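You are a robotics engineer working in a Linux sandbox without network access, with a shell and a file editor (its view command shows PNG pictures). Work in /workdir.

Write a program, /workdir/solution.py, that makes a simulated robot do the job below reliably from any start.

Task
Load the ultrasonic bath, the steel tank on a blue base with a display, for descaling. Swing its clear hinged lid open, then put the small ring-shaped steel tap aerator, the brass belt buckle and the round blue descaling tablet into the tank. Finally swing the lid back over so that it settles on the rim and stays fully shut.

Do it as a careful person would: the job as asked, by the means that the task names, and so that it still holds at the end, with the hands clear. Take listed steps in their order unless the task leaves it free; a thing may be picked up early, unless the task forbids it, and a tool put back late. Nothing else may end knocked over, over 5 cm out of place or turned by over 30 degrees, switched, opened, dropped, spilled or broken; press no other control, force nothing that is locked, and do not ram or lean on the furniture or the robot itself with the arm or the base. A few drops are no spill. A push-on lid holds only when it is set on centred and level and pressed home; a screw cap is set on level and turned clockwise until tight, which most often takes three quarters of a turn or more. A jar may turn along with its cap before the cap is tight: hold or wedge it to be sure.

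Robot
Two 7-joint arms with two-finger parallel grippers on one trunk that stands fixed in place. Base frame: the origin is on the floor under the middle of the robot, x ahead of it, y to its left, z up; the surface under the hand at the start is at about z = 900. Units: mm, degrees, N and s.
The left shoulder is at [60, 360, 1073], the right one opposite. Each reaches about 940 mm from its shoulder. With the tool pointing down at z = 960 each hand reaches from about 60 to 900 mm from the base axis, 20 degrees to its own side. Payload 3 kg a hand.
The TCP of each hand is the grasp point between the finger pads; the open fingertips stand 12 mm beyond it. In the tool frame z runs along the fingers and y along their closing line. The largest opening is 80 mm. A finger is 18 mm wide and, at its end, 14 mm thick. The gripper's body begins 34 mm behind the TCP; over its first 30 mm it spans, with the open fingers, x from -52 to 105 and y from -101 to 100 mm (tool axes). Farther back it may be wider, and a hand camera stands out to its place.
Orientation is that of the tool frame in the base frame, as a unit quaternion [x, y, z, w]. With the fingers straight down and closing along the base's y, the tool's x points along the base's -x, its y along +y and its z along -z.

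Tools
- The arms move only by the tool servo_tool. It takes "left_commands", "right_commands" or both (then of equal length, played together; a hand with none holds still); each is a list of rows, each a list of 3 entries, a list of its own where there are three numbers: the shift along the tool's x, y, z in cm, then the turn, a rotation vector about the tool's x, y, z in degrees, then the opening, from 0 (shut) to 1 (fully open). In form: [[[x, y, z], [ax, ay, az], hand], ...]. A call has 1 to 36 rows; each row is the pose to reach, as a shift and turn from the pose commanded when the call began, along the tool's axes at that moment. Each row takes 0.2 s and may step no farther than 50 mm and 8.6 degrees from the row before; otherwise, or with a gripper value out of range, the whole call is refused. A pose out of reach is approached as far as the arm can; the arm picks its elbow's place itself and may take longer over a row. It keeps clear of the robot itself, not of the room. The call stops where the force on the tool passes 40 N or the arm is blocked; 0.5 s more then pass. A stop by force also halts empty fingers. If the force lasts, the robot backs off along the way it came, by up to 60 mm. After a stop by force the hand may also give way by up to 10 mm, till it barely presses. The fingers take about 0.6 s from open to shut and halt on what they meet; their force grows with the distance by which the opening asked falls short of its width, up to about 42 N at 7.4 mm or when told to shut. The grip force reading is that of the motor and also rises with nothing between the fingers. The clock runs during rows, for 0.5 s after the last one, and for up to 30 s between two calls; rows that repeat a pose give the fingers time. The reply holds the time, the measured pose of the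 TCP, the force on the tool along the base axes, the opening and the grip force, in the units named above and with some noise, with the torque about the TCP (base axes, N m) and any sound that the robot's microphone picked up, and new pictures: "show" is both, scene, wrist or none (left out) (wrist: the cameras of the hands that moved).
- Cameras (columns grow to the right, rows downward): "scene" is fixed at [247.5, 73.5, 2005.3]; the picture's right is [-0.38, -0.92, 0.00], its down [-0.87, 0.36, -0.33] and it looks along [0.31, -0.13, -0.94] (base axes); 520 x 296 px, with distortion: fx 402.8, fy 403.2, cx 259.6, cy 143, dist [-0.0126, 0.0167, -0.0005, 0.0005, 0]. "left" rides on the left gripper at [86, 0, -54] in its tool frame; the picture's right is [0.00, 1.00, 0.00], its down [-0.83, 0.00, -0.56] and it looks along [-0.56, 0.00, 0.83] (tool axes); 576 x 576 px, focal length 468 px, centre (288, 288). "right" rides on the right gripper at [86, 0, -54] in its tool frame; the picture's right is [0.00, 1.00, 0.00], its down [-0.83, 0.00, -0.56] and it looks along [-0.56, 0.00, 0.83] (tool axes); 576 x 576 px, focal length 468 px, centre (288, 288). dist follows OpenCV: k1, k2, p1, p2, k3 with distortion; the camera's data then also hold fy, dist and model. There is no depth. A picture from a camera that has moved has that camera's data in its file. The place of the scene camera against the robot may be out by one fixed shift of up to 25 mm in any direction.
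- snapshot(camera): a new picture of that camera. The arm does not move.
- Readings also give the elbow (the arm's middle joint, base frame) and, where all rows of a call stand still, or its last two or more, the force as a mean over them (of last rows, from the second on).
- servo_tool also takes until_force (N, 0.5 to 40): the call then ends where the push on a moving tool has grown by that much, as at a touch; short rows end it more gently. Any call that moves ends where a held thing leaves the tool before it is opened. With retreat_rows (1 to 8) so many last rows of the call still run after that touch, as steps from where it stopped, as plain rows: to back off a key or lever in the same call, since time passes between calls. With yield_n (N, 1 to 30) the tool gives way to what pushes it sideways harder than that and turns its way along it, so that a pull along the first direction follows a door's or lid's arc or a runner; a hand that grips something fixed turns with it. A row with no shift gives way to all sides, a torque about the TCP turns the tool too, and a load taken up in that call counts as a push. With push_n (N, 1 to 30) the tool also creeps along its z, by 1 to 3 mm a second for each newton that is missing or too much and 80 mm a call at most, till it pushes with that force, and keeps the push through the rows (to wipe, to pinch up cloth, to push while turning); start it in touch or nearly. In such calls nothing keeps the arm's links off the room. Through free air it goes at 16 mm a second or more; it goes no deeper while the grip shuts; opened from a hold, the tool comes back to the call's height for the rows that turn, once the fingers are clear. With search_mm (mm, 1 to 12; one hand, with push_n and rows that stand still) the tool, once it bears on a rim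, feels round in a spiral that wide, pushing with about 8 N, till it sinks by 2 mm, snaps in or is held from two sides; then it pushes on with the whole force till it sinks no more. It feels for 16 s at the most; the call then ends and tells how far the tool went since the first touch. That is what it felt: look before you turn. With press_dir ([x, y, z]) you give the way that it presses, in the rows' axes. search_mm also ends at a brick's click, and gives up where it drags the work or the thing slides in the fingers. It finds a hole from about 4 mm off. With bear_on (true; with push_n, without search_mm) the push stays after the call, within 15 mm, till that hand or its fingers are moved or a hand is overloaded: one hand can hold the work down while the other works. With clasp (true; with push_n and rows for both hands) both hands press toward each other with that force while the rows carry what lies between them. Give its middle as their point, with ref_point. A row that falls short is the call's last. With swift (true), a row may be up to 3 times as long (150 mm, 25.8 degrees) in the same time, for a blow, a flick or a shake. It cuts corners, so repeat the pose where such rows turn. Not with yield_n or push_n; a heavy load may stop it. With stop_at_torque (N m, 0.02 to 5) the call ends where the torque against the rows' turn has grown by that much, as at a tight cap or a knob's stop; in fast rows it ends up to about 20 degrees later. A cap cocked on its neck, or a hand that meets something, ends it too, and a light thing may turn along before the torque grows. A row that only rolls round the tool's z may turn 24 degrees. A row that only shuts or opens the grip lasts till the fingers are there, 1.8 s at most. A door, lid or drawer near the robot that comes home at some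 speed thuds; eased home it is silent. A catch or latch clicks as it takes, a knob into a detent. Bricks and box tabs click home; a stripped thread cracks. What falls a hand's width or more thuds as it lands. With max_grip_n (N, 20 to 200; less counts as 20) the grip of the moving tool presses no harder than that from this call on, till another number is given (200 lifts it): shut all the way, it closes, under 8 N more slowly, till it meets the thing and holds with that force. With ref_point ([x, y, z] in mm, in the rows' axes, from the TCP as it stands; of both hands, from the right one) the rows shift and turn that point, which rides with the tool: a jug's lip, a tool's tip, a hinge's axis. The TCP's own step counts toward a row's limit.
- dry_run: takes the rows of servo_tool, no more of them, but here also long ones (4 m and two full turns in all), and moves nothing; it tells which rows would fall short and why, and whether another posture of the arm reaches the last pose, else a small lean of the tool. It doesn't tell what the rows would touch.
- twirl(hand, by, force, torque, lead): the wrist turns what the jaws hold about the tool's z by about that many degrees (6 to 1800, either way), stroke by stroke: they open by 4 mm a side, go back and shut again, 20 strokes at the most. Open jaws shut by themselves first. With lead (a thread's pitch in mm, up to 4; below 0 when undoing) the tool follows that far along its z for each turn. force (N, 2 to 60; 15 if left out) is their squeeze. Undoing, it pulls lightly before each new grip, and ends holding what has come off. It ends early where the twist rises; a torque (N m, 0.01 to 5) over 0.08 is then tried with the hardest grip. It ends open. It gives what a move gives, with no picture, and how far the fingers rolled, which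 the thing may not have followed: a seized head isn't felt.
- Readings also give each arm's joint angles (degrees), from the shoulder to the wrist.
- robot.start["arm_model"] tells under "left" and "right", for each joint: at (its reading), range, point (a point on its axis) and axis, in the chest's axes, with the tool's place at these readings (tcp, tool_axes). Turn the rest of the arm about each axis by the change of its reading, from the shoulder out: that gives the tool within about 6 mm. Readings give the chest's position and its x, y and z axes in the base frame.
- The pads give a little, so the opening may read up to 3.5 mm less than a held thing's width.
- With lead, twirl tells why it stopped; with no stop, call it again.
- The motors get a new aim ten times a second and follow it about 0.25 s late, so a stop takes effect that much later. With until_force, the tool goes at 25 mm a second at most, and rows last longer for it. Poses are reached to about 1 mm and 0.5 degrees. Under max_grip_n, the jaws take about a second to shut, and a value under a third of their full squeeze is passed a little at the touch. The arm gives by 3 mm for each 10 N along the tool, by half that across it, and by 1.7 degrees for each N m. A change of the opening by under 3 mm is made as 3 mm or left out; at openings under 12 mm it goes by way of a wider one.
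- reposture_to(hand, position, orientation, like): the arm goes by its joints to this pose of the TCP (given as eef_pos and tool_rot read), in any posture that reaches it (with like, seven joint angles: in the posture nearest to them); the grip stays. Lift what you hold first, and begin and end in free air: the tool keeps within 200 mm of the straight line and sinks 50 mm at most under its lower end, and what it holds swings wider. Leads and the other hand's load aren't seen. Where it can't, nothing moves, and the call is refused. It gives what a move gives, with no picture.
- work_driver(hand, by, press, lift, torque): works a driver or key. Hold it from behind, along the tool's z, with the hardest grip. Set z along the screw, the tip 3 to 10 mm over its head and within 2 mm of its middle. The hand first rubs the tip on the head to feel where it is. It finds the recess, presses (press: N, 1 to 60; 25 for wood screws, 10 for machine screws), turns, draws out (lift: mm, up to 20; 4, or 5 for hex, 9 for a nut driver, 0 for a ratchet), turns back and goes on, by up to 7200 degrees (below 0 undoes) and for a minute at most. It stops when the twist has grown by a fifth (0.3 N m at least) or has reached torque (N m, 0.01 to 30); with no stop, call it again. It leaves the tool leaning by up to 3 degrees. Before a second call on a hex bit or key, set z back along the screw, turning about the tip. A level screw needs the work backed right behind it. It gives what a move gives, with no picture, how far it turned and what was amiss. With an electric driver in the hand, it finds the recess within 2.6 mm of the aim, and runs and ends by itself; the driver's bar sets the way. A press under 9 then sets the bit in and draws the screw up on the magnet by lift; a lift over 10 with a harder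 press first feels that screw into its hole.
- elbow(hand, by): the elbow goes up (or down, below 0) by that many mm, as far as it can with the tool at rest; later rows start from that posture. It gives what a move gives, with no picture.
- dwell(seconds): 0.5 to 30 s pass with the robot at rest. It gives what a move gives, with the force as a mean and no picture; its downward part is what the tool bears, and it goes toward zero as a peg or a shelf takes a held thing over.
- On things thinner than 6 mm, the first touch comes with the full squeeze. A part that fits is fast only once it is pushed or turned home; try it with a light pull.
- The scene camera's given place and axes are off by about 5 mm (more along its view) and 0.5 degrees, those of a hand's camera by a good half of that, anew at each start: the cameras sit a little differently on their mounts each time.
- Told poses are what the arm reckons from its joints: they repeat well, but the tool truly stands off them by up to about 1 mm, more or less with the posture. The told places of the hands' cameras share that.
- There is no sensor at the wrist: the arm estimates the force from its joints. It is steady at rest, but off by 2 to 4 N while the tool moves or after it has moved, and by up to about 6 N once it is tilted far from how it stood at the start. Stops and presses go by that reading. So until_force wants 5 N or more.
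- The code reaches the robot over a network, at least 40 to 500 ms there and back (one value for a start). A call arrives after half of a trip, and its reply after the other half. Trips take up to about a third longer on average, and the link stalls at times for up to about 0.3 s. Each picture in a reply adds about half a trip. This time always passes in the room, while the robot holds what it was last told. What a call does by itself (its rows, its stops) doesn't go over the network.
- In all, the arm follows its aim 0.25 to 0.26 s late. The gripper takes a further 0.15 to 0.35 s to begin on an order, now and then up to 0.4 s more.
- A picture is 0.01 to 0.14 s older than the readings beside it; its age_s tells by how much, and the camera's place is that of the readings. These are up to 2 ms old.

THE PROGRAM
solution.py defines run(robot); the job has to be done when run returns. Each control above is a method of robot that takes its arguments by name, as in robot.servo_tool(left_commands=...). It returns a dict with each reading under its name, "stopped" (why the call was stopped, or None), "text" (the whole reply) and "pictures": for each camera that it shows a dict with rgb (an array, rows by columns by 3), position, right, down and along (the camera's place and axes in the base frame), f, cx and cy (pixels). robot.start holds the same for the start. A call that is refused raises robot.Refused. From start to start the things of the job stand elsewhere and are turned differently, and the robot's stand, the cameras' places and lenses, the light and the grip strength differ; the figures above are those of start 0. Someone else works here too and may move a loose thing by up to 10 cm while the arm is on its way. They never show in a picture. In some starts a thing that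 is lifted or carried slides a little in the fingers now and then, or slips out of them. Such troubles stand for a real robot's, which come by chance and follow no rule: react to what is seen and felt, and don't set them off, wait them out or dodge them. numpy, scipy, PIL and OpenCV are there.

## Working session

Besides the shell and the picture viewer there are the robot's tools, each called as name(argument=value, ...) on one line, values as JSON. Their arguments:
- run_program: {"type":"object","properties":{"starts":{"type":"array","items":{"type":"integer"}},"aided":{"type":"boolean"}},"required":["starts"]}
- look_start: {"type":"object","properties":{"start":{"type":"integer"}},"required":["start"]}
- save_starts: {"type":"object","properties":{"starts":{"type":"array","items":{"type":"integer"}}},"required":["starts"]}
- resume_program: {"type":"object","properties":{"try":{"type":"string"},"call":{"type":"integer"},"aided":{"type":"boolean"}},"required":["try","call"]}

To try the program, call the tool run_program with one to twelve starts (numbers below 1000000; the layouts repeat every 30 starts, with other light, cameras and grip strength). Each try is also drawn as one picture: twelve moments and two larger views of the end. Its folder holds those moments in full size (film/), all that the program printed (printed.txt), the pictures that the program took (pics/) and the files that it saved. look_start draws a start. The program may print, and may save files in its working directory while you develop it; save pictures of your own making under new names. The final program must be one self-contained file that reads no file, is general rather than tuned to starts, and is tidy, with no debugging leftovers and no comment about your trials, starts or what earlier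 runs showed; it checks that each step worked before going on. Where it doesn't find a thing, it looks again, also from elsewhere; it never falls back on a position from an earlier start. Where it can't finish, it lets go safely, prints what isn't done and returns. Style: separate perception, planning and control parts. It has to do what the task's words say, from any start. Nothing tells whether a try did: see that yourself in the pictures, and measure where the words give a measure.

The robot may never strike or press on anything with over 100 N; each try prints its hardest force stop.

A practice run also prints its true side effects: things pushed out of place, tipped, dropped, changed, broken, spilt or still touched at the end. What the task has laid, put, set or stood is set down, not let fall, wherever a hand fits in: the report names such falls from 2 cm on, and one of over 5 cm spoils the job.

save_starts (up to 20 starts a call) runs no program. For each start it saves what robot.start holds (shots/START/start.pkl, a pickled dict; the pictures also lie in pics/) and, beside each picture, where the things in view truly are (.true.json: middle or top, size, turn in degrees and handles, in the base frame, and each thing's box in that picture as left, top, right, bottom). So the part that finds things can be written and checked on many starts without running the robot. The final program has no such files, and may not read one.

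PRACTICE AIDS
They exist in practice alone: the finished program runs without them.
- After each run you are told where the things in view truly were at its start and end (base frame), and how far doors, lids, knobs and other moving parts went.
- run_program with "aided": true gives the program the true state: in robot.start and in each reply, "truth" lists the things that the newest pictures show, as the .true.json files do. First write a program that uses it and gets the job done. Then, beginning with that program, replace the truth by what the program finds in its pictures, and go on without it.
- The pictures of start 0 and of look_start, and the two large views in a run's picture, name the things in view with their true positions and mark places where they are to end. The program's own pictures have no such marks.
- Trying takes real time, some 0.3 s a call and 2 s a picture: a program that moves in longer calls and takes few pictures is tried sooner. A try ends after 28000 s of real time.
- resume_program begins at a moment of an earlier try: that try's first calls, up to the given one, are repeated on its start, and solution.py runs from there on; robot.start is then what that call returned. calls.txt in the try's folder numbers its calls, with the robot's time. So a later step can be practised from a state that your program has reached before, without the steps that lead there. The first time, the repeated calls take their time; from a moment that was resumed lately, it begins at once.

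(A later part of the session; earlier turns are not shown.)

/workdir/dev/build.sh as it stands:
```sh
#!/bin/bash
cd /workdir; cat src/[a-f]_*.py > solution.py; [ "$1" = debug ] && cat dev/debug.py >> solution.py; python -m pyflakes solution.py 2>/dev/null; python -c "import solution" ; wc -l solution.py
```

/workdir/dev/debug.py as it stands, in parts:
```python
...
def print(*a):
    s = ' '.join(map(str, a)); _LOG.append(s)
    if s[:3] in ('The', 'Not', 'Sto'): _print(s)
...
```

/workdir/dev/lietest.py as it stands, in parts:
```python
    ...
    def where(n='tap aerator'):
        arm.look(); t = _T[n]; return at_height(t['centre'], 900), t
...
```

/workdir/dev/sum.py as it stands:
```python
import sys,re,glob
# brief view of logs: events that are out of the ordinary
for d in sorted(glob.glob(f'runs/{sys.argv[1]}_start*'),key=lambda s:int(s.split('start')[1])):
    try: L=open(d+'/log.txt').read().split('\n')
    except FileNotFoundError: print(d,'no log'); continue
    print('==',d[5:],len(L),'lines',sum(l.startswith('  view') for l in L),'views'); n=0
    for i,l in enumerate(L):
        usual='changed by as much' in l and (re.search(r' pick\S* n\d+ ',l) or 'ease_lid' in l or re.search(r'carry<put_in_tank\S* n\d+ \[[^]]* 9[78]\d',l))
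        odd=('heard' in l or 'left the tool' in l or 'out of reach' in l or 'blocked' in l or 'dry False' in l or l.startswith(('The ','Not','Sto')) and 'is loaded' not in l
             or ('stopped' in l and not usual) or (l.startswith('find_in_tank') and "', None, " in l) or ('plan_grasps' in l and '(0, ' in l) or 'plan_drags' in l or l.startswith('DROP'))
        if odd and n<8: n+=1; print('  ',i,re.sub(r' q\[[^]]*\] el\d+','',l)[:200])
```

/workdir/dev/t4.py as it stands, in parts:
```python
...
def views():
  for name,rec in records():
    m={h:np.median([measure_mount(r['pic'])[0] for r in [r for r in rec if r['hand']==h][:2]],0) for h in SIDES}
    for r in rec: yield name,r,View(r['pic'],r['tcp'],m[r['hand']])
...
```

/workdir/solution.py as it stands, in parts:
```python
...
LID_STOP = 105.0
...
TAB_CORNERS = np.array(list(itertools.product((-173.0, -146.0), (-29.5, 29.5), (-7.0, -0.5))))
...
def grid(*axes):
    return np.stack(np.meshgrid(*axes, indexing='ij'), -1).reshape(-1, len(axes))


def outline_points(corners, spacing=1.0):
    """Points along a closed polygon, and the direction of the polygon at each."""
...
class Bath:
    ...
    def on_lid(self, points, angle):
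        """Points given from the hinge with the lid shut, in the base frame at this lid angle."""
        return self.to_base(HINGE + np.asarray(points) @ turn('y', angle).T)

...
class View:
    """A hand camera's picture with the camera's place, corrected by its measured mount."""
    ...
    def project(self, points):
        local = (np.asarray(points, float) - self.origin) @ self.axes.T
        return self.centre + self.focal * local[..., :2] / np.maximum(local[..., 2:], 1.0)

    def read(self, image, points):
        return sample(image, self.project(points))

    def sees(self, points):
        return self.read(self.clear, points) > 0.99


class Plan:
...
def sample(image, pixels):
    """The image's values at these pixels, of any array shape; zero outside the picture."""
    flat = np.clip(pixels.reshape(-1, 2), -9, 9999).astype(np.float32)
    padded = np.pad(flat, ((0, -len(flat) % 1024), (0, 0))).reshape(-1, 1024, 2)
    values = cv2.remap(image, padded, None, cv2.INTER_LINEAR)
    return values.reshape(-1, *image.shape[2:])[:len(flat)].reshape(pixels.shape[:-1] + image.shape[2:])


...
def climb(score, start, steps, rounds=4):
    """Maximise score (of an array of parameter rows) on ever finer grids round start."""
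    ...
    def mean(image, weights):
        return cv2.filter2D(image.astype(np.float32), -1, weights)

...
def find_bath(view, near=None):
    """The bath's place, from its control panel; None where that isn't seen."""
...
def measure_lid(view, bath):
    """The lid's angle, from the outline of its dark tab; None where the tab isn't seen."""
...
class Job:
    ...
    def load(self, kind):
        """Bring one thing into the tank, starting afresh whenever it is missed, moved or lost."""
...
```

run_program(starts=[180,181,182,183,186,188,189,190,191,193], aided=true)

```text
start 180: the program ran to its end; ended at 283 s after 116 calls; force stops 0; side effects: none; picture: runs/036_start180/film.png
truly, at the start (base frame, mm): ultrasonic bath lid middle [745.0, 80.0, 1041.0], turned to -0.0 degrees (shut 0.0, open 105.0); tap aerator middle [782.0, 240.0, 908.0], turned 102.0 degrees; ultrasonic bath top [750.0, 80.0, 954.0], turned -90.0 degrees; brass belt buckle middle [561.0, 100.0, 904.0], turned -70.0 degrees; descaling tablet middle [415.0, -225.0, 908.0], turned 170.0 degrees
truly, at the end (base frame, mm): ultrasonic bath lid middle [741.0, 76.0, 1041.0], turned to -0.0 degrees (shut 0.0, open 105.0); tap aerator middle [721.0, 133.0, 962.0], turned 177.0 degrees; ultrasonic bath top [746.0, 76.0, 954.0], turned -91.0 degrees; brass belt buckle middle [727.0, 27.0, 958.0], turned -92.0 degrees; descaling tablet middle [752.0, 116.0, 962.0], turned 177.0 degrees; wind-up torch crank middle [568.0, -558.0, 966.0], turned to 0.0 degrees (shut 0.0, open 360.0); sponge middle [550.0, 350.0, 916.0]; battery tester button middle [576.0, -334.0, 927.0], slid to -0.0 (shut 0.0, open 3.0); nail brush middle [510.0, 560.0, 917.0], turned -75.0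 degrees; wind-up torch switch switch middle [609.0, -501.0, 941.0], turned to -0.0 degrees (shut 0.0, open 20.0); battery tester middle [610.0, -360.0, 919.0], turned -90.0 degrees; wind-up torch middle [601.0, -535.0, 920.0], turned -104.0 degrees; battery charger refresh button middle [575.0, -200.0, 925.0], slid to -0.0 (shut 0.0, open 3.0); yellow duster middle [387.0, 119.0, 901.0], its own corners [[256.0, 235.0, 901.0], [268.0, -4.0, 901.0], [510.0, 6.0, 901.0], [498.0, 245.0, 901.0]], 100% lying open
truly, parts that move: ultrasonic bath lid turns from 0 (shut) to 105 (open) degrees: -0 at the start, -0 to 102 on the way, -0 at the end; battery charger refresh button slides from 0 (shut) to 3 (open) mm: -0 at the start, -0 to -0 on the way, -0 at the end; battery tester button slides from 0 (shut) to 3 (open) mm: -0 at the start, -0 to -0 on the way, -0 at the end; wind-up torch switch switch turns from 0 (shut) to 20 (open) degrees: -0 at the start, -0 to -0 on the way, -0 at the end; ultrasonic bath time button slides from 0 (shut) to 3 (open) mm: -0 at the start, -0 to -0 on the way, -0 at the end; ultrasonic bath start button slides from 0 (shut) to 3 (open) mm: -0 at the start, -0 to -0 on the way, -0 at the end; crank washer crank turns from 0 (shut) to 360 (open) degrees: 0 at the start, 0 to 0 on the way, 0 at the end; wind-up torch crank turns from 0 (shut) to 360 (open) degrees: 0 at the start, 0 to 0 on the way, 0 at the end
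The bath is loaded and its lid is shut.

start 181: the program ran to its end; ended at 300 s after 128 calls; force stops 0; side effects: none; picture: runs/036_start181/film.png
truly, at the start (base frame, mm): ultrasonic bath lid middle [745.0, 80.0, 1041.0], turned to -0.0 degrees (shut 0.0, open 105.0); tap aerator middle [466.0, 269.0, 908.0], turned -39.0 degrees; ultrasonic bath top [750.0, 80.0, 954.0], turned -90.0 degrees; brass belt buckle middle [559.0, 162.0, 904.0], turned 18.0 degrees; descaling tablet middle [339.0, -128.0, 908.0], turned 134.0 degrees; battery charger refresh button middle [575.0, -200.0, 925.0], slid to -0.0 (shut 0.0, open 3.0)
truly, at the end (base frame, mm): ultrasonic bath lid middle [740.0, 88.0, 1041.0], turned to -0.0 degrees (shut 0.0, open 105.0); ultrasonic bath top [745.0, 88.0, 954.0], turned -89.0 degrees; brass belt buckle middle [733.0, 40.0, 958.0], turned 0.0 degrees; descaling tablet middle [748.0, 127.0, 962.0], turned 92.0 degrees; wind-up torch crank middle [568.0, -558.0, 966.0], turned to 0.0 degrees (shut 0.0, open 360.0); sponge middle [550.0, 350.0, 916.0]; battery tester button middle [576.0, -334.0, 927.0], slid to -0.0 (shut 0.0, open 3.0); nail brush middle [510.0, 560.0, 917.0], turned -75.0 degrees; wind-up torch switch switch middle [609.0, -501.0, 941.0], turned to -0.0 degrees (shut 0.0, open 20.0); battery tester middle [610.0, -360.0, 919.0], turned -90.0 degrees; wind-up torch middle [601.0, -535.0, 920.0], turned -104.0 degrees; battery charger refresh button middle [575.0, -200.0, 925.0], slid to -0.0 (shut 0.0, open 3.0); yellow duster middle [387.0, 119.0, 901.0], its own corners [[256.0, 235.0, 901.0], [268.0, -4.0, 901.0], [510.0, 6.0, 901.0], [498.0, 245.0, 901.0]], 100% lying open
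truly, parts that move: ultrasonic bath lid turns from 0 (shut) to 105 (open) degrees: -0 at the start, -0 to 101.3 on the way, -0 at the end; battery charger refresh button slides from 0 (shut) to 3 (open) mm: -0 at the start, -0 to -0 on the way, -0 at the end; battery tester button slides from 0 (shut) to 3 (open) mm: -0 at the start, -0 to -0 on the way, -0 at the end; wind-up torch crank turns from 0 (shut) to 360 (open) degrees: 0 at the start, 0 to 0 on the way, 0 at the end; wind-up torch switch switch turns from 0 (shut) to 20 (open) degrees: -0 at the start, -0 to -0 on the way, -0 at the end; ultrasonic bath time button slides from 0 (shut) to 3 (open) mm: -0 at the start, -0 to -0 on the way, -0 at the end; ultrasonic bath start button slides from 0 (shut) to 3 (open) mm: -0 at the start, -0 to -0 on the way, -0 at the end; left top drawer slides from 0 (shut) to 380 (open) mm: 0 at the start, 0 to 0 on the way, 0 at the end
The bath is loaded and its lid is shut.

start 182: the program ran to its end; ended at 255 s after 114 calls; force stops 0; side effects: none; picture: runs/036_start182/film.png
truly, at the start (base frame, mm): ultrasonic bath lid middle [745.0, 80.0, 1041.0], turned to -0.0 degrees (shut 0.0, open 105.0); tap aerator middle [645.0, 260.0, 908.0], turned 170.0 degrees; ultrasonic bath top [750.0, 80.0, 954.0], turned -90.0 degrees; brass belt buckle middle [560.0, 113.0, 904.0], turned -16.0 degrees; descaling tablet middle [301.0, -26.0, 908.0], turned 178.0 degrees
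truly, at the end (base frame, mm): ultrasonic bath lid middle [743.0, 80.0, 1041.0], turned to -0.0 degrees (shut 0.0, open 105.0); tap aerator middle [723.0, 137.0, 962.0], turned -100.0 degrees; ultrasonic bath top [748.0, 80.0, 954.0], turned -91.0 degrees; brass belt buckle middle [734.0, 34.0, 958.0], turned -2.0 degrees; descaling tablet middle [751.0, 113.0, 962.0], turned -93.0 degrees; wind-up torch crank middle [567.0, -558.0, 966.0], turned to 0.0 degrees (shut 0.0, open 360.0); sponge middle [550.0, 350.0, 916.0]; battery tester button middle [576.0, -334.0, 927.0], slid to -0.0 (shut 0.0, open 3.0); nail brush middle [510.0, 560.0, 917.0], turned -75.0 degrees; wind-up torch switch switch middle [609.0, -501.0, 941.0], turned to -0.0 degrees (shut 0.0, open 20.0); battery tester middle [610.0, -360.0, 919.0], turned -90.0 degrees; wind-up torch middle [601.0, -535.0, 920.0], turned -104.0 degrees; battery charger refresh button middle [575.0, -200.0, 925.0], slid to -0.0 (shut 0.0, open 3.0); yellow duster middle [387.0, 118.0, 901.0], its own corners [[256.0, 235.0, 901.0], [268.0, -4.0, 901.0], [510.0, 6.0, 901.0], [498.0, 245.0, 901.0]], 100% lying open
truly, parts that move: ultrasonic bath lid turns from 0 (shut) to 105 (open) degrees: -0 at the start, -0 to 101.5 on the way, -0 at the end; battery charger refresh button slides from 0 (shut) to 3 (open) mm: -0 at the start, -0 to -0 on the way, -0 at the end; battery tester button slides from 0 (shut) to 3 (open) mm: -0 at the start, -0 to -0 on the way, -0 at the end; wind-up torch switch switch turns from 0 (shut) to 20 (open) degrees: -0 at the start, -0 to -0 on the way, -0 at the end; ultrasonic bath time button slides from 0 (shut) to 3 (open) mm: -0 at the start, -0 to -0 on the way, -0 at the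 end; ultrasonic bath start button slides from 0 (shut) to 3 (open) mm: -0 at the start, -0 to -0 on the way, -0 at the end; left top drawer slides from 0 (shut) to 380 (open) mm: 0 at the start, 0 to 0 on the way, 0 at the end; tea towel holder bottom arm turns from 0 (shut) to 80 (open) degrees: 8 at the start, 8 to 8 on the way, 8 at the end
The bath is loaded and its lid is shut.

start 183: the program ran to its end; ended at 318 s after 148 calls; force stops 0; side effects: brass belt buckle was let fall 3 cm into its place; picture: runs/036_start183/film.png
truly, at the start (base frame, mm): ultrasonic bath lid middle [745.0, 80.0, 1041.0], turned to -0.0 degrees (shut 0.0, open 105.0); tap aerator middle [658.0, 240.0, 908.0], turned 88.0 degrees; ultrasonic bath top [750.0, 80.0, 954.0], turned -90.0 degrees; brass belt buckle middle [425.0, -43.0, 904.0], turned -170.0 degrees; descaling tablet middle [535.0, -108.0, 908.0], turned -120.0 degrees
truly, at the end (base frame, mm): ultrasonic bath lid middle [754.0, 84.0, 1041.0], turned to -0.0 degrees (shut 0.0, open 105.0); tap aerator middle [734.0, 142.0, 962.0], turned 159.0 degrees; ultrasonic bath top [759.0, 84.0, 954.0], turned -89.0 degrees; brass belt buckle middle [759.0, 42.0, 958.0], turned -93.0 degrees; descaling tablet middle [762.0, 116.0, 962.0], turned -58.0 degrees; wind-up torch crank middle [567.0, -558.0, 966.0], turned to 0.0 degrees (shut 0.0, open 360.0); sponge middle [550.0, 350.0, 916.0]; battery tester button middle [576.0, -334.0, 927.0], slid to -0.0 (shut 0.0, open 3.0); wind-up torch switch switch middle [609.0, -501.0, 941.0], turned to -0.0 degrees (shut 0.0, open 20.0); battery tester middle [610.0, -360.0, 919.0], turned -90.0 degrees; wind-up torch middle [601.0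, -535.0, 920.0], turned -104.0 degrees; battery charger refresh button middle [575.0, -200.0, 925.0], slid to -0.0 (shut 0.0, open 3.0); yellow duster middle [387.0, 118.0, 901.0], its own corners [[256.0, 235.0, 901.0], [268.0, -4.0, 901.0], [510.0, 6.0, 901.0], [498.0, 245.0, 901.0]], 100% lying open
truly, parts that move: ultrasonic bath lid turns from 0 (shut) to 105 (open) degrees: -0 at the start, -0 to 102.1 on the way, -0 at the end; battery charger refresh button slides from 0 (shut) to 3 (open) mm: -0 at the start, -0 to -0 on the way, -0 at the end; battery tester button slides from 0 (shut) to 3 (open) mm: -0 at the start, -0 to -0 on the way, -0 at the end; wind-up torch crank turns from 0 (shut) to 360 (open) degrees: 0 at the start, 0 to 0 on the way, 0 at the end; wind-up torch switch switch turns from 0 (shut) to 20 (open) degrees: -0 at the start, -0 to -0 on the way, -0 at the end; ultrasonic bath time button slides from 0 (shut) to 3 (open) mm: -0 at the start, -0 to -0 on the way, -0 at the end; ultrasonic bath start button slides from 0 (shut) to 3 (open) mm: -0 at the start, -0 to -0 on the way, -0 at the end; tea towel holder bottom arm turns from 0 (shut) to 80 (open) degrees: 8 at the start, 8 to 8 on the way, 8 at the end
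The belt buckle slipped out of the fingers.
The bath is loaded and its lid is shut.

start 186: the program ran to its end; ended at 265 s after 118 calls; force stops 0; side effects: none; picture: runs/036_start186/film.png
truly, at the start (base frame, mm): ultrasonic bath lid middle [695.0, 30.0, 1041.0], turned to -0.0 degrees (shut 0.0, open 105.0); tap aerator middle [534.0, 155.0, 908.0], turned 80.0 degrees; ultrasonic bath top [700.0, 30.0, 954.0], turned -90.0 degrees; brass belt buckle middle [533.0, 67.0, 904.0], turned 74.0 degrees; descaling tablet middle [460.0, -178.0, 908.0], turned -52.0 degrees
truly, at the end (base frame, mm): ultrasonic bath lid middle [696.0, 31.0, 1041.0], turned to -0.0 degrees (shut 0.0, open 105.0); tap aerator middle [675.0, 87.0, 962.0], turned -38.0 degrees; ultrasonic bath top [701.0, 31.0, 954.0], turned -90.0 degrees; brass belt buckle middle [684.0, -15.0, 958.0], turned 89.0 degrees; descaling tablet middle [703.0, 64.0, 962.0], turned -52.0 degrees; battery tester button middle [526.0, -384.0, 927.0], slid to -0.0 (shut 0.0, open 3.0); nail brush middle [460.0, 510.0, 917.0], turned -75.0 degrees; sponge middle [500.0, 300.0, 916.0]; wind-up torch crank middle [517.0, -608.0, 966.0], turned to 0.0 degrees (shut 0.0, open 360.0); battery tester middle [560.0, -410.0, 919.0], turned -90.0 degrees; wind-up torch switch switch middle [559.0, -551.0, 941.0], turned to -0.0 degrees (shut 0.0, open 20.0); battery charger refresh button middle [525.0, -250.0, 925.0], slid to -0.0 (shut 0.0, open 3.0); wind-up torch middle [551.0, -585.0, 920.0], turned -104.0 degrees; battery charger middle [580.0, -250.0, 918.0], turned -90.0 degrees; yellow sponge middle [640.0, 510.0, 916.0]
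truly, parts that move: ultrasonic bath lid turns from 0 (shut) to 105 (open) degrees: -0 at the start, -0 to 101.5 on the way, -0 at the end; battery charger refresh button slides from 0 (shut) to 3 (open) mm: -0 at the start, -0 to -0 on the way, -0 at the end; ultrasonic bath start button slides from 0 (shut) to 3 (open) mm: -0 at the start, -0 to -0 on the way, -0 at the end; battery tester button slides from 0 (shut) to 3 (open) mm: -0 at the start, -0 to -0 on the way, -0 at the end; ultrasonic bath time button slides from 0 (shut) to 3 (open) mm: -0 at the start, -0 to -0 on the way, -0 at the end; left top drawer slides from 0 (shut) to 380 (open) mm: 0 at the start, 0 to 0 on the way, 0 at the end; crank washer crank turns from 0 (shut) to 360 (open) degrees: 0 at the start, 0 to 0 on the way, 0 at the end; wind-up torch crank turns from 0 (shut) to 360 (open) degrees: 0 at the start, 0 to 0 on the way, 0 at the end
The bath is loaded and its lid is shut.

start 188: the program ran to its end; ended at 272 s after 114 calls; force stops 0; side effects: none; picture: runs/036_start188/film.png
truly, at the start (base frame, mm): ultrasonic bath lid middle [695.0, 30.0, 1041.0], turned to -0.0 degrees (shut 0.0, open 105.0); tap aerator middle [616.0, 229.0, 908.0], turned -5.0 degrees; ultrasonic bath top [700.0, 30.0, 954.0], turned -90.0 degrees; brass belt buckle middle [505.0, 200.0, 904.0], turned 8.0 degrees; descaling tablet middle [288.0, -91.0, 908.0], turned 107.0 degrees
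truly, at the end (base frame, mm): ultrasonic bath lid middle [694.0, 31.0, 1041.0], turned to -0.0 degrees (shut 0.0, open 105.0); brass belt buckle middle [683.0, -15.0, 958.0], turned 90.0 degrees; descaling tablet middle [700.0, 64.0, 962.0], turned 18.0 degrees; battery tester button middle [526.0, -384.0, 927.0], slid to -0.0 (shut 0.0, open 3.0); nail brush middle [460.0, 510.0, 917.0], turned -75.0 degrees; sponge middle [500.0, 300.0, 916.0]; wind-up torch crank middle [517.0, -608.0, 966.0], turned to 0.0 degrees (shut 0.0, open 360.0); battery tester middle [560.0, -410.0, 919.0], turned -90.0 degrees; battery charger refresh button middle [525.0, -250.0, 925.0], slid to -0.0 (shut 0.0, open 3.0); wind-up torch switch switch middle [559.0, -551.0, 941.0], turned to -0.0 degrees (shut 0.0, open 20.0); wind-up torch middle [551.0, -585.0, 920.0], turned -104.0 degrees; battery charger middle [580.0, -250.0, 918.0], turned -90.0 degrees
truly, parts that move: ultrasonic bath lid turns from 0 (shut) to 105 (open) degrees: -0 at the start, -0 to 102.4 on the way, -0 at the end; battery charger refresh button slides from 0 (shut) to 3 (open) mm: -0 at the start, -0 to -0 on the way, -0 at the end; battery tester button slides from 0 (shut) to 3 (open) mm: -0 at the start, -0 to -0 on the way, -0 at the end; wind-up torch crank turns from 0 (shut) to 360 (open) degrees: 0 at the start, 0 to 0 on the way, 0 at the end; wind-up torch switch switch turns from 0 (shut) to 20 (open) degrees: -0 at the start, -0 to -0 on the way, -0 at the end; ultrasonic bath start button slides from 0 (shut) to 3 (open) mm: -0 at the start, -0 to -0 on the way, -0 at the end; ultrasonic bath time button slides from 0 (shut) to 3 (open) mm: -0 at the start, -0 to -0 on the way, -0 at the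 end; tea towel holder bottom arm turns from 0 (shut) to 80 (open) degrees: 8 at the start, 8 to 8 on the way, 8 at the end
The bath is loaded and its lid is shut.

start 189: the program ran to its end; ended at 288 s after 116 calls; force stops 0; side effects: none; picture: runs/036_start189/film.png
truly, at the start (base frame, mm): ultrasonic bath lid middle [695.0, 30.0, 1041.0], turned to -0.0 degrees (shut 0.0, open 105.0); tap aerator middle [484.0, 227.0, 908.0], turned 72.0 degrees; ultrasonic bath top [700.0, 30.0, 954.0], turned -90.0 degrees; brass belt buckle middle [515.0, 103.0, 904.0], turned -118.0 degrees; descaling tablet middle [437.0, -193.0, 908.0], turned 52.0 degrees; tea towel holder bottom arm middle [856.0, 116.0, 1557.0], turned to 8.0 degrees (shut 0.0, open 80.0)
truly, at the end (base frame, mm): ultrasonic bath lid middle [691.0, 28.0, 1041.0], turned to -0.0 degrees (shut 0.0, open 105.0); tap aerator middle [670.0, 82.0, 962.0], turned 159.0 degrees; ultrasonic bath top [696.0, 28.0, 954.0], turned -90.0 degrees; brass belt buckle middle [679.0, -19.0, 958.0], turned -92.0 degrees; descaling tablet middle [700.0, 60.0, 962.0], turned 52.0 degrees; battery tester button middle [526.0, -384.0, 927.0], slid to -0.0 (shut 0.0, open 3.0); sponge middle [500.0, 300.0, 916.0]; wind-up torch crank middle [517.0, -608.0, 966.0], turned to 0.0 degrees (shut 0.0, open 360.0); battery tester middle [560.0, -410.0, 919.0], turned -90.0 degrees; battery charger refresh button middle [525.0, -250.0, 925.0], slid to -0.0 (shut 0.0, open 3.0); wind-up torch switch switch middle [559.0, -551.0, 941.0], turned to -0.0 degrees (shut 0.0, open 20.0); wind-up torch middle [551.0, -585.0, 920.0], turned -104.0 degrees; battery charger middle [580.0, -250.0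, 918.0], turned -90.0 degrees
truly, parts that move: ultrasonic bath lid turns from 0 (shut) to 105 (open) degrees: -0 at the start, -0 to 101.5 on the way, -0 at the end; tea towel holder bottom arm turns from 0 (shut) to 80 (open) degrees: 8 at the start, 8 to 8 on the way, 8 at the end; battery charger refresh button slides from 0 (shut) to 3 (open) mm: -0 at the start, -0 to -0 on the way, -0 at the end; ultrasonic bath start button slides from 0 (shut) to 3 (open) mm: -0 at the start, -0 to -0 on the way, -0 at the end; battery tester button slides from 0 (shut) to 3 (open) mm: -0 at the start, -0 to -0 on the way, -0 at the end; wind-up torch switch switch turns from 0 (shut) to 20 (open) degrees: -0 at the start, -0 to -0 on the way, -0 at the end; ultrasonic bath time button slides from 0 (shut) to 3 (open) mm: -0 at the start, -0 to -0 on the way, -0 at the end; tea towel holder second arm turns from 0 (shut) to 80 (open) degrees: 13 at the start, 13 to 13 on the way, 13 at the end
The bath is loaded and its lid is shut.

start 190: the program ran to its end; ended at 287 s after 116 calls; force stops 0; side effects: none; picture: runs/036_start190/film.png
truly, at the start (base frame, mm): ultrasonic bath lid middle [695.0, -20.0, 1041.0], turned to -0.0 degrees (shut 0.0, open 105.0); tap aerator middle [416.0, 170.0, 908.0], turned 135.0 degrees; ultrasonic bath top [700.0, -20.0, 954.0], turned -90.0 degrees; brass belt buckle middle [311.0, -137.0, 904.0], turned -90.0 degrees; descaling tablet middle [476.0, -290.0, 908.0], turned -82.0 degrees
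truly, at the end (base frame, mm): ultrasonic bath lid middle [694.0, -21.0, 1041.0], turned to -0.0 degrees (shut 0.0, open 105.0); tap aerator middle [672.0, 34.0, 962.0], turned -135.0 degrees; ultrasonic bath top [699.0, -21.0, 954.0], turned -90.0 degrees; brass belt buckle middle [685.0, -69.0, 958.0], turned 180.0 degrees; descaling tablet middle [700.0, 13.0, 962.0], turned -82.0 degrees; nail brush middle [460.0, 460.0, 917.0], turned -75.0 degrees; battery tester button middle [526.0, -434.0, 927.0], slid to -0.0 (shut 0.0, open 3.0); battery charger refresh button middle [525.0, -300.0, 925.0], slid to -0.0 (shut 0.0, open 3.0); battery tester middle [560.0, -460.0, 919.0], turned -90.0 degrees; sponge middle [500.0, 250.0, 916.0]; battery charger middle [580.0, -300.0, 918.0], turned -90.0 degrees; wind-up torch crank middle [518.0, -658.0, 966.0], turned to 0.0 degrees (shut 0.0, open 360.0); wind-up torch switch switch middle [559.0, -601.0, 941.0], turned to -0.0 degrees (shut 0.0, open 20.0); yellow sponge middle [640.0, 460.0, 916.0]; wind-up torch middle [551.0, -635.0, 920.0], turned -104.0 degrees
truly, parts that move: ultrasonic bath lid turns from 0 (shut) to 105 (open) degrees: -0 at the start, -0 to 101.6 on the way, -0 at the end; battery charger refresh button slides from 0 (shut) to 3 (open) mm: -0 at the start, -0 to -0 on the way, -0 at the end; ultrasonic bath start button slides from 0 (shut) to 3 (open) mm: -0 at the start, -0 to -0 on the way, -0 at the end; ultrasonic bath time button slides from 0 (shut) to 3 (open) mm: -0 at the start, -0 to -0 on the way, -0 at the end; crank washer crank turns from 0 (shut) to 360 (open) degrees: 0 at the start, 0 to 0 on the way, 0 at the end; battery tester button slides from 0 (shut) to 3 (open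) mm: -0 at the start, -0 to -0 on the way, -0 at the end; wind-up torch crank turns from 0 (shut) to 360 (open) degrees: 0 at the start, 0 to 0 on the way, 0 at the end; wind-up torch switch switch turns from 0 (shut) to 20 (open) degrees: -0 at the start, -0 to -0 on the way, -0 at the end
The bath is loaded and its lid is shut.

start 191: the program ran to its end; ended at 339 s after 133 calls; force stops 0; side effects: none; picture: runs/036_start191/film.png
truly, at the start (base frame, mm): ultrasonic bath lid middle [695.0, 80.0, 1041.0], turned to -0.0 degrees (shut 0.0, open 105.0); tap aerator middle [575.0, 269.0, 908.0], turned 41.0 degrees; ultrasonic bath top [700.0, 80.0, 954.0], turned -90.0 degrees; brass belt buckle middle [452.0, -110.0, 904.0], turned -79.0 degrees; descaling tablet middle [405.0, -247.0, 908.0], turned 108.0 degrees
truly, at the end (base frame, mm): ultrasonic bath lid middle [693.0, 80.0, 1041.0], turned to -0.0 degrees (shut 0.0, open 105.0); brass belt buckle middle [680.0, 32.0, 958.0], turned -92.0 degrees; descaling tablet middle [700.0, 113.0, 962.0], turned 107.0 degrees; wind-up torch crank middle [517.0, -558.0, 966.0], turned to 0.0 degrees (shut 0.0, open 360.0); sponge middle [500.0, 350.0, 916.0]; battery tester button middle [526.0, -334.0, 927.0], slid to -0.0 (shut 0.0, open 3.0); wind-up torch switch switch middle [559.0, -501.0, 941.0], turned to -0.0 degrees (shut 0.0, open 20.0); battery tester middle [560.0, -360.0, 919.0], turned -90.0 degrees; wind-up torch middle [551.0, -535.0, 920.0], turned -104.0 degrees; battery charger refresh button middle [525.0, -200.0, 925.0], slid to -0.0 (shut 0.0, open 3.0); battery charger middle [580.0, -200.0, 918.0], turned -90.0 degrees; ultrasonic bath time button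 middle [600.0, 150.0, 946.0], slid to -0.0 (shut 0.0, open 3.0); yellow sponge middle [640.0, 560.0, 916.0]
truly, parts that move: ultrasonic bath lid turns from 0 (shut) to 105 (open) degrees: -0 at the start, -0 to 101.9 on the way, -0 at the end; ultrasonic bath time button slides from 0 (shut) to 3 (open) mm: -0 at the start, -0 to -0 on the way, -0 at the end; battery charger refresh button slides from 0 (shut) to 3 (open) mm: -0 at the start, -0 to -0 on the way, -0 at the end; battery tester button slides from 0 (shut) to 3 (open) mm: -0 at the start, -0 to -0 on the way, -0 at the end; wind-up torch crank turns from 0 (shut) to 360 (open) degrees: 0 at the start, 0 to 0 on the way, 0 at the end; wind-up torch switch switch turns from 0 (shut) to 20 (open) degrees: -0 at the start, -0 to -0 on the way, -0 at the end; ultrasonic bath start button slides from 0 (shut) to 3 (open) mm: -0 at the start, -0 to -0 on the way, -0 at the end; left top drawer slides from 0 (shut) to 380 (open) mm: 0 at the start, 0 to 0 on the way, 0 at the end
The bath is loaded and its lid is shut.

start 193: the program ran to its end; ended at 312 s after 134 calls; force stops 0; side effects: none; picture: runs/036_start193/film.png
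truly, at the start (base frame, mm): ultrasonic bath lid middle [695.0, 80.0, 1041.0], turned to -0.0 degrees (shut 0.0, open 105.0); tap aerator middle [633.0, 281.0, 908.0], turned 87.0 degrees; ultrasonic bath top [700.0, 80.0, 954.0], turned -90.0 degrees; brass belt buckle middle [551.0, 234.0, 904.0], turned -52.0 degrees; descaling tablet middle [293.0, -194.0, 908.0], turned -166.0 degrees
truly, at the end (base frame, mm): ultrasonic bath lid middle [691.0, 83.0, 1041.0], turned to -0.0 degrees (shut 0.0, open 105.0); tap aerator middle [671.0, 140.0, 962.0], turned 177.0 degrees; ultrasonic bath top [696.0, 83.0, 954.0], turned -90.0 degrees; brass belt buckle middle [681.0, 37.0, 958.0], turned 0.0 degrees; descaling tablet middle [701.0, 120.0, 962.0], turned 171.0 degrees; wind-up torch crank middle [518.0, -558.0, 966.0], turned to 0.0 degrees (shut 0.0, open 360.0); sponge middle [500.0, 350.0, 916.0]; battery tester button middle [526.0, -334.0, 927.0], slid to -0.0 (shut 0.0, open 3.0); wind-up torch switch switch middle [559.0, -501.0, 941.0], turned to -0.0 degrees (shut 0.0, open 20.0); nail brush middle [460.0, 560.0, 917.0], turned -75.0 degrees; battery tester middle [560.0, -360.0, 919.0], turned -90.0 degrees; wind-up torch middle [551.0, -535.0, 920.0], turned -104.0 degrees; battery charger refresh button middle [525.0, -200.0, 925.0], slid to -0.0 (shut 0.0, open 3.0); battery charger middle [580.0, -200.0, 918.0], turned -90.0 degrees; ultrasonic bath time button middle [597.0, 153.0, 946.0], slid to -0.0 (shut 0.0, open 3.0); yellow sponge middle [640.0, 560.0, 916.0]
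truly, parts that move: ultrasonic bath lid turns from 0 (shut) to 105 (open) degrees: -0 at the start, -0 to 102.4 on the way, -0 at the end; ultrasonic bath time button slides from 0 (shut) to 3 (open) mm: -0 at the start, -0 to -0 on the way, -0 at the end; battery charger refresh button slides from 0 (shut) to 3 (open) mm: -0 at the start, -0 to -0 on the way, -0 at the end; battery tester button slides from 0 (shut) to 3 (open) mm: -0 at the start, -0 to -0 on the way, -0 at the end; wind-up torch switch switch turns from 0 (shut) to 20 (open) degrees: -0 at the start, -0 to -0 on the way, -0 at the end; ultrasonic bath start button slides from 0 (shut) to 3 (open) mm: -0 at the start, -0 to -0 on the way, -0 at the end; crank washer crank turns from 0 (shut) to 360 (open) degrees: 0 at the start, 0 to 0 on the way, 0 at the end; left top drawer slides from 0 (shut) to 380 (open) mm: 0 at the start, 0 to 0 on the way, 0 at the end
The descaling tablet slipped out of the fingers.
The bath is loaded and its lid is shut.
```

```bash
cd /workdir && dev/build.sh && python dev/sum.py 036
```

```text
1274 solution.py
== 036_start180 155 lines 25 views
== 036_start181 174 lines 30 views
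   159   t280 l ease_lid_down<move_tab<swing_lid n36 [ 679.3   84.9 1116.2] [ 1. 61. -0.] F[-2.3, 2.1, 0.8] w53.8 ['heard: thud', 'stopped in row 26 (left hand): the held thing left the tool; the commanded p
== 036_start182 153 lines 25 views
== 036_start183 195 lines 32 views
   18   t21 l move_tab<swing_lid n8 [ 660.8   79.9 1043.8] [-0. 65.  0.] F[-2.3, 1.1, 1.9] w80.1 ["stopped in row 8 (left hand): the force on the tool changed by as much as was asked; the commanded pose now
   96   t152 l carry<put_in_tank<load n21 [ 425.8  -44.4 1082.7] [-81.  -0.   0.] F[0.1, -0.9, -1.5] w2.0 ['heard: thud', 'stopped in row 7 (left hand): the held thing left the tool; the commanded pose is n
   98 The belt buckle slipped out of the fingers.
== 036_start186 155 lines 25 views
== 036_start188 152 lines 24 views
== 036_start189 154 lines 25 views
== 036_start190 152 lines 24 views
== 036_start191 179 lines 29 views
== 036_start193 180 lines 29 views
   114   t203 r carry<put_in_tank<load n22 [ 292.1 -193.5 1074.3] [ -0. -10.   0.] F[1.4, -0.5, -0.7] w23.9 ['heard: thud', 'stopped in row 6 (right hand): the held thing left the tool; the commanded pose is
   116 The descaling tablet slipped out of the fingers.
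```

```bash
cd /workdir && sed -n '148,172p' runs/036_start181/log.txt | sed -E 's/ q\[[^]]*\] el[0-9]+//' | cut -c1-190; echo; sed -n '12,36p' runs/036_start183/log.txt | sed -E 's/ q\[[^]]*\] el[0-9]+//' | cut -c1-170
```

```text
find_bath (0.2s): (array([753.1,  84.8,   0.8]), [828.0, 84.0, 1046.0])
measure_lid (0.1s): (None, 101.3)
  t263 l look_from<bath_views n6 [ 551.1   80.3 1300.6] [ 1. 14. -0.] F[-1.7, -1.3, -1.4] w79.8 
  view 25
find_bath (0.2s): (array([752.8,  86. ,   0.9]), [828.0, 84.0, 1046.0])
measure_lid (0.3s): (105.75, 101.3)
  t268 l face_tab<swing_lid n12 [ 800.    86.1 1264. ] [ 1. 50. -0.] F[-2.7, 1.0, 0.3] w79.8 
  view 26
measure_lid (0.2s): (104.75, 101.3)
  t270 l move_tab<swing_lid n4 [ 843.6   87.9 1226.5] [ 1. 50.  0.] F[-3.2, 2.3, 0.0] w79.8 
  t272 l move_tab<swing_lid n7 [ 865.9   87.6 1207.5] [ 1. 50. -0.] F[-3.3, 1.6, 0.5] w79.8 
  t274 l set_fingers<grip<move_tab<swing_lid n3 [ 866.    87.5 1207.8] [ 1. 50. -0.] F[-3.0, 1.4, 0.3] w59.9 
  t280 l ease_lid_down<move_tab<swing_lid n36 [ 679.3   84.9 1116.2] [ 1. 61. -0.] F[-2.3, 2.1, 0.8] w53.8 ['heard: thud', 'stopped in row 26 (left hand): the held thing left the tool; the c
  t282 l set_fingers<move_tab<swing_lid n3 [ 679.1   84.7 1116.3] [ 1. 61. -0.] F[-2.2, 2.4, 1.0] w79.8 
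  t284 l face_tab<swing_lid n5 [ 600.    84.2 1159.6] [ 1. 61. -0.] F[-2.9, 1.7, -1.5] w79.8 
  view 27
measure_lid (0.3s): (None, -0.0)
  t287 l swing_lid n10 [ 586.8   82.9 1134.9] [ 1. -0.  0.] F[-0.2, -1.7, -0.3] w79.8 
  view 28
find_bath (0.2s): (array([746. ,  90.1,   1.8]), [821.0, 90.0, 1046.0])
measure_lid (0.1s): (0.25, -0.0)
  t292 l face_tab<swing_lid n11 [ 575.3   84.5 1081.5] [ 1. 65.  1.] F[-2.7, 2.2, -0.1] w79.8 
  view 29
measure_lid (0.3s): (0.0, -0.0)
  t296 l swing_lid n11 [ 580.9   86.3 1135.4] [ 2. -0. -0.] F[-0.9, -1.2, -0.5] w79.8 

  view 3
find_bath (0.1s): (array([752. ,  80.3,  -0.1]), [826.0, 80.0, 1046.0])
measure_lid (0.1s): (0.0, -0.0)
  t17 l face_tab<swing_lid n11 [ 581.2   80.5 1080.5] [ 1. 65. -1.] F[-0.7, 1.0, 0.3] w80.1 
  view 4
measure_lid (0.3s): (0.25, -0.0)
  t18 l move_tab<swing_lid n4 [ 634.6   80.5 1055.7] [-0. 65.  0.] F[-1.9, 0.8, 0.8] w80.1 
  t21 l move_tab<swing_lid n8 [ 660.8   79.9 1043.8] [-0. 65.  0.] F[-2.3, 1.1, 1.9] w80.1 ["stopped in row 8 (left hand): the force on the tool changed by as much as was
  t22 l set_fingers<move_tab<swing_lid n3 [ 660.8   79.9 1043.9] [-0. 65.  0.] F[-2.3, 1.1, 1.7] w80.1 
  t24 l face_tab<swing_lid n5 [ 580.4   81.1 1082. ] [-0. 65.  0.] F[-1.2, 1.8, -0.1] w80.1 
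  view 5
measure_lid (0.3s): (0.5, -0.0)
  t27 l swing_lid n11 [ 587.2   80.4 1135. ] [-0.  0.  0.] F[-1.0, -0.1, -0.7] w80.1 
  view 6
find_bath (0.1s): (array([751.6,  81.2,   0.2]), [826.0, 80.0, 1046.0])
measure_lid (0.1s): (0.25, -0.0)
  t30 l face_tab<swing_lid n11 [ 579.8   80.1 1081.2] [ 1. 65. -0.] F[-1.3, 0.0, 0.8] w80.1 
  view 7
measure_lid (0.3s): (0.5, -0.0)
  t32 l move_tab<swing_lid n5 [ 634.4   80.5 1057.3] [ 0. 65.  0.] F[-1.8, 0.8, 1.2] w80.1 
  t34 l move_tab<swing_lid n8 [ 661.2   80.5 1044. ] [ 1. 65. -1.] F[-3.1, 0.7, 2.0] w80.1 
  t36 l set_fingers<grip<move_tab<swing_lid n3 [ 661.3   79.8 1044. ] [ 1. 65. -1.] F[-0.9, -1.5, 4.0] w60.0 
  t44 l move_tab<swing_lid n34 [ 857.7   82.5 1209.3] [ 0. 51.  0.] F[-1.4, -1.7, 3.9] w59.8 
  t46 l set_fingers<move_tab<swing_lid n3 [ 858.    82.4 1208.4] [ 0. 50.  0.] F[-1.3, -0.1, 1.3] w79.9 
  t47 l face_tab<swing_lid n5 [ 787.4   81.2 1266.2] [ 0. 51.  0.] F[-1.2, 0.3, 0.0] w79.9 
```

```bash
cd /workdir && cat > dev/liderr.py <<'E'
import glob,re,numpy as np
E=[]
for f in sorted(glob.glob('runs/0[23]*/log.txt')):
    L=open(f).read().split('\n'); k=0
    for i,l in enumerate(L):
        m=re.match(r'measure_lid.*\(([-\d.]+), ([-\d.]+)\)',l)
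        if m and float(m[2])>90 and 'face_tab' in L[i-2] and 'move_tab' in L[i+1]:
            lost=any('left the tool' in x and 'ease_lid' in x for x in L[i:i+8]); thud=any('thud' in x for x in L[i:i+10])
            E.append((round(float(m[1])-float(m[2]),1),f.split('/')[1],'LOST' if lost else '', 'thud' if thud else ''))
E.sort(); e=np.array([x[0] for x in E]); print(len(E),e.mean(),e.std()); print(E[:5]); print(E[-8:]); print([x for x in E if x[2] or x[3]])
E
python dev/liderr.py; cat > dev/t33.py <<'E'
import sys,pickle; sys.path.insert(0,'.')
from solution import *
V=pickle.load(open('runs/036_start181/views.pkl','rb')); ims=[]
for i in (25,26):
    v=View(V[i]['pic'],V[i]['tcp'],V[i]['mount']); b=Bath(752.8,86.,0.9)
    c=v.project(b.on_lid(TAB_CORNERS,103).mean(0)).astype(int); h=110
    im=cv2.resize(np.pad(v.rgb,((h,h),(h,h),(0,0)))[c[1]:c[1]+2*h,c[0]:c[0]+2*h,::-1].copy(),None,fx=2.5,fy=2.5)
    for a,col in((101.3,(0,255,0)),(104.75,(0,0,255))):
        p=(v.project(b.on_lid(TAB_CORNERS,a))-c+h+.5)*2.5
        cv2.polylines(im,[cv2.convexHull(p.astype(np.int32))],True,col,1)
    ims.append(im); print(V[i]['mount'].round(1))
cv2.imwrite('view/m.jpg',np.hstack(ims))
E
python dev/t33.py
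```

```text
54 0.7 1.0392304845413263
[(-2.8, '025_start102', '', ''), (-2.3, '036_start183', '', ''), (-2.0, '025_start93', '', 'thud'), (-1.5, '034_start84', '', ''), (-0.5, '025_start95', '', '')]
[(1.5, '036_start180', '', ''), (1.7, '026_start136', '', ''), (1.7, '032_start50', '', 'thud'), (1.7, '032_start51', '', ''), (1.7, '034_start51', '', ''), (1.9, '034_start82', '', ''), (2.0, '021_start76', '', ''), (3.5, '036_start181', 'LOST', 'thud')]
[(-2.0, '025_start93', '', 'thud'), (0.3, '021_start68', '', 'thud'), (1.5, '032_start54', '', 'thud'), (1.7, '032_start50', '', 'thud'), (3.5, '036_start181', 'LOST', 'thud')]
[-1.1  1.8  1.5  0.2]
[-1.1  1.8  1.5  0.2]
```

View /workdir/view/m.jpg

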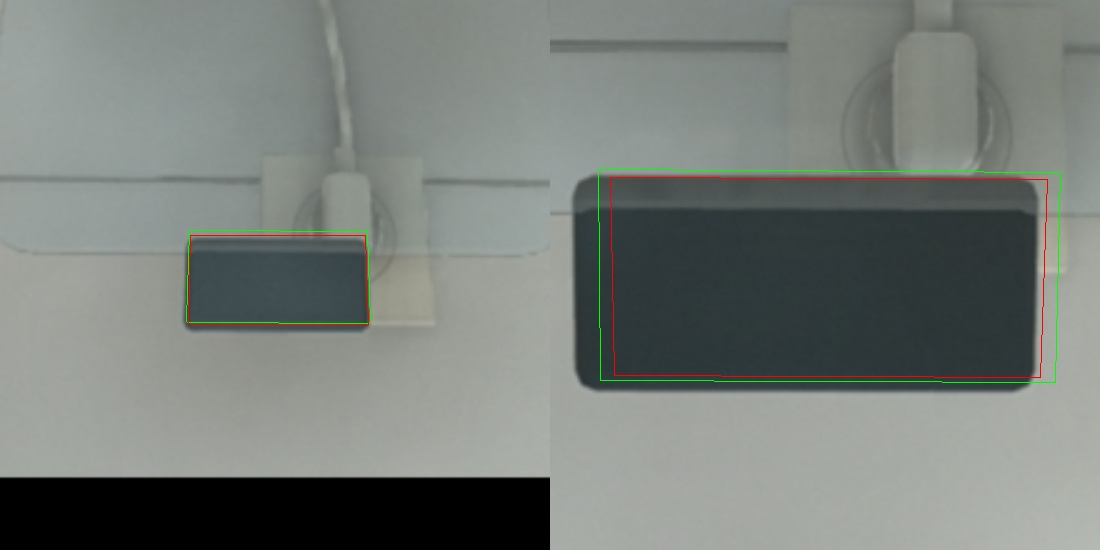

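```bash
cd /workdir && cat > dev/t34.py <<'E'
import sys,pickle,glob; sys.path.insert(0,'.')
from solution import *
import solution
from multiprocessing import Pool
cv2.setNumThreads(1)
def variant(view, bath, radial, pen):
    red = cv2.GaussianBlur(view.log[..., 0], (0, 0), 1.0)
    def fit(angle, aside, out):
        corners = bath.on_lid(TAB_CORNERS + (out, aside, 0), angle)
        hull = cv2.convexHull(view.project(corners).clip(-300, 900).astype(np.float32))[:, 0]
        if len(hull) < 3 or not view.sees(corners.mean(0)): return 0.0
        edge, along = outline_points(hull, 4.0)
        outward = along[:, ::-1] * [1, -1] * view.focal / np.linalg.norm(corners.mean(0) - view.origin)
        reach = np.array([1.0, 2.0, 3.5])[:, None, None] * outward
        contrast = (sample(red, edge + reach) - sample(red, edge - reach)) * sample(view.clear, edge + reach)
        return np.tanh(contrast / 0.25).mean() - pen * (aside ** 2 / 4 + out ** 2)
    score = lambda T: np.array([fit(*t) for t in T])
    T = grid(np.arange(-3.0, LID_STOP + 4.0, 0.5), [0.], [0.])
    best, m = climb(score, T[np.argmax(score(T))], (1.0, 1.5, radial), 3)
    return best[0], m
def one(f):
    out=[]; b=None
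    for w in pickle.load(open(f,'rb')):
        if 'swing_lid' not in w['tag'] and 'bath_views' not in w['tag']: continue
        if 'put_in' in w['tag']: continue
        v=View(w['pic'],w['tcp'],w['mount']); face='face_tab' in w['tag']
        if not face: b=find_bath(v,b) or b
        t=w['truth'].get('ultrasonic bath lid',{}).get('now')
        if b is None or t is None: continue
        a=measure_lid(v,b)
        out.append((f.split('/')[1],face,t,np.nan if a is None else a,*variant(v,b,0.,0.003),*variant(v,b,1.,0.005)))
    return out
F=[f for r in ('025','026','032','034','036') for f in glob.glob(f'runs/{r}*/views.pkl')]
with Pool(4) as p: R=[x for o in p.map(one,F) for x in o]
pickle.dump(R,open('dev/t34.pkl','wb'))
for face in (True,False):
    for op in (True,False):
        A=np.array([r[2:] for r in R if r[1]==face and (r[2]>50)==op],float)
        for name,a in (('old',A[:,1]),('lat',np.where(A[:,3]>.6,A[:,2],np.nan)),('rad',np.where(A[:,5]>.6,A[:,4],np.nan))):
            e=a-A[:,0]; print('face' if face else 'far','open' if op else 'shut',name,len(e),'none',np.isnan(e).sum(),'mean %.2f sd %.2f min %.1f max %.1f'%(np.nanmean(e),np.nanstd(e),np.nanmin(e),np.nanmax(e)))
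E
time python dev/t34.py
```

```text
face open old 66 none 0 mean 0.61 sd 0.96 min -2.8 max 3.5
face open lat 66 none 0 mean 0.67 sd 0.90 min -2.8 max 2.0
face open rad 66 none 0 mean 0.79 sd 0.76 min -2.3 max 1.9
face shut old 73 none 1 mean 0.10 sd 0.23 min -0.5 max 0.8
face shut lat 73 none 1 mean 0.11 sd 0.24 min -0.5 max 0.8
face shut rad 73 none 1 mean 0.11 sd 0.24 min -0.5 max 0.8
far open old 66 none 33 mean -5.53 sd 22.25 min -66.0 max 5.3
far open lat 66 none 33 mean -3.35 sd 19.58 min -65.3 max 5.5
far open rad 66 none 33 mean -4.03 sd 19.31 min -65.3 max 3.0
far shut old 70 none 2 mean 0.19 sd 0.11 min 0.0 max 0.2
far shut lat 70 none 2 mean 0.19 sd 0.11 min 0.0 max 0.2
far shut rad 70 none 2 mean 0.13 sd 0.17 min -0.2 max 0.5
real	2m23.502s
user	4m38.610s
sys	0m3.144s
```

```bash
cd /workdir && python - <<'E'
import pickle,numpy as np
R=pickle.load(open('dev/t34.pkl','rb'))
for r in R:
    if r[2]>50 and ((not r[1] and (abs(r[3]-r[2])>8 or (r[7]>.6 and abs(r[6]-r[2])>8))) or (r[1] and (abs(r[3]-r[2])>1.9 or abs(r[6]-r[2])>1.6))): print(r[0],r[1],np.round(r[2:],2))
A=np.array([r[2:] for r in R],float); ok=np.abs(A[:,4]-A[:,0])<4
print('good scores',np.sort(A[ok,5])[:8].round(2),'bad',np.sort(A[~ok,5])[-8:].round(2))
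E
grep -n -A8 "measure_lid.*(3[0-9]\.[0-9]*, 10" runs/0[23]*/log.txt | sed -E 's/ q\[[^]]*\] el[0-9]+//' | cut -c1-150 | head -22
```

```text
025_start102 False [102.6   37.5   37.5    0.85  37.5    0.85]
025_start102 True [102.6   99.75  99.75   0.97 100.25   0.97]
025_start93 False [101.7   37.    37.     0.88  37.     0.88]
025_start93 True [101.7   99.75  99.75   0.96 100.     0.96]
026_start136 True [101.6  103.25 103.25   0.99 103.25   0.99]
032_start51 True [101.6  103.25 103.25   0.99 103.25   0.99]
034_start84 False [103.3   37.25 108.25   0.79 105.     0.94]
034_start82 True [101.6  103.5  103.5    0.99 103.5    0.99]
034_start51 True [102.1  103.75 103.75   0.99 103.75   0.99]
036_start188 True [102.4  103.25 104.25   0.98 104.25   0.98]
036_start183 False [102.1   36.75  36.75   0.86  36.75   0.86]
036_start183 True [102.1   99.75  99.75   0.94 100.5    0.95]
036_start181 True [101.3  104.75 101.75   0.96 101.75   0.97]
good scores [0.12 0.2  0.93 0.93 0.94 0.94 0.94 0.94] bad [0.56 0.56 0.56 0.56 0.59 0.85 0.86 0.88]
runs/025_start102/log.txt:163:measure_lid (0.3s): (37.5, 102.6)
runs/025_start102/log.txt-164-  t280 r face_tab<swing_lid n8 [ 616.7  -20.3 1188.8] [-1. 59. -0.] F[-1.6, 0.4, 0.3] w80.0 
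runs/025_start102/log.txt-165-  view 28
runs/025_start102/log.txt-166-measure_lid (0.3s): (99.75, 102.6)
runs/025_start102/log.txt-167-  t284 r move_tab<swing_lid n12 [ 828.9  -20.7 1229.8] [-0. 51.  0.] F[-1.2, 0.0, -0.2] w80.0 
runs/025_start102/log.txt-168-  t287 r move_tab<swing_lid n8 [ 852.1  -20.8 1210. ] [-0. 51.  0.] F[-1.6, -1.4, 1.1] w80.0 
runs/025_start102/log.txt-169-  t288 r set_fingers<grip<move_tab<swing_lid n3 [ 852.   -20.8 1210. ] [ 0. 51.  0.] F[-2.6, -1.7, 2.0] w59.8 
runs/025_start102/log.txt-170-  t296 r ease_lid_down<move_tab<swing_lid n36 [ 662.5  -19.9 1059.9] [-0. 65.  0.] F[-3.7, -0.2, 1.2] w59.8 
runs/025_start102/log.txt-171-  t298 r ease_lid_down<move_tab<swing_lid n4 [ 663.   -19.5 1054. ] [-0. 64.  0.] F[-5.2, -0.1, 0.3] w59.8 
--
runs/025_start93/log.txt:141:measure_lid (0.3s): (37.0, 101.7)
runs/025_start93/log.txt-142-  t241 l face_tab<swing_lid n8 [ 616.4   79.7 1188.3] [ 0. 60.  0.] F[3.3, -0.3, 3.6] w79.9 
runs/025_start93/log.txt-143-  view 23
runs/025_start93/log.txt-144-measure_lid (0.3s): (99.75, 101.7)
runs/025_start93/log.txt-145-  t245 l move_tab<swing_lid n12 [ 828.6   80.2 1227.6] [ 0. 51.  0.] F[2.7, -0.8, 0.9] w79.9 
runs/025_start93/log.txt-146-  t247 l move_tab<swing_lid n7 [ 851.    78.7 1211.2] [ 0. 51. -0.] F[0.8, 0.0, 6.8] w79.9 
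runs/025_start93/log.txt-147-  t249 l set_fingers<grip<move_tab<swing_lid n3 [ 851.6   79.2 1210.9] [-0. 51. -0.] F[1.9, -0.1, 5.4] w59.9 
runs/025_start93/log.txt-148-  t257 l ease_lid_down<move_tab<swing_lid n36 [ 661.6   77.6 1060.8] [ 0. 64. -0.] F[-0.2, -0.1, 6.5] w59.9 
runs/025_start93/log.txt-149-  t258 l ease_lid_down<move_tab<swing_lid n4 [ 663.3   79.2 1053.6] [-0. 64. -0.] F[-3.3, -3.6, 3.9] w59.9 
--
runs/034_start84/log.txt:176:measure_lid (0.2s): (37.25, 103.3)
runs/034_start84/log.txt-177-  t324 l face_tab<swing_lid n8 [ 566.6   78.9 1188.1] [ 0. 60.  0.] F[-0.3, -2.5, 0.6] w80.1 
```

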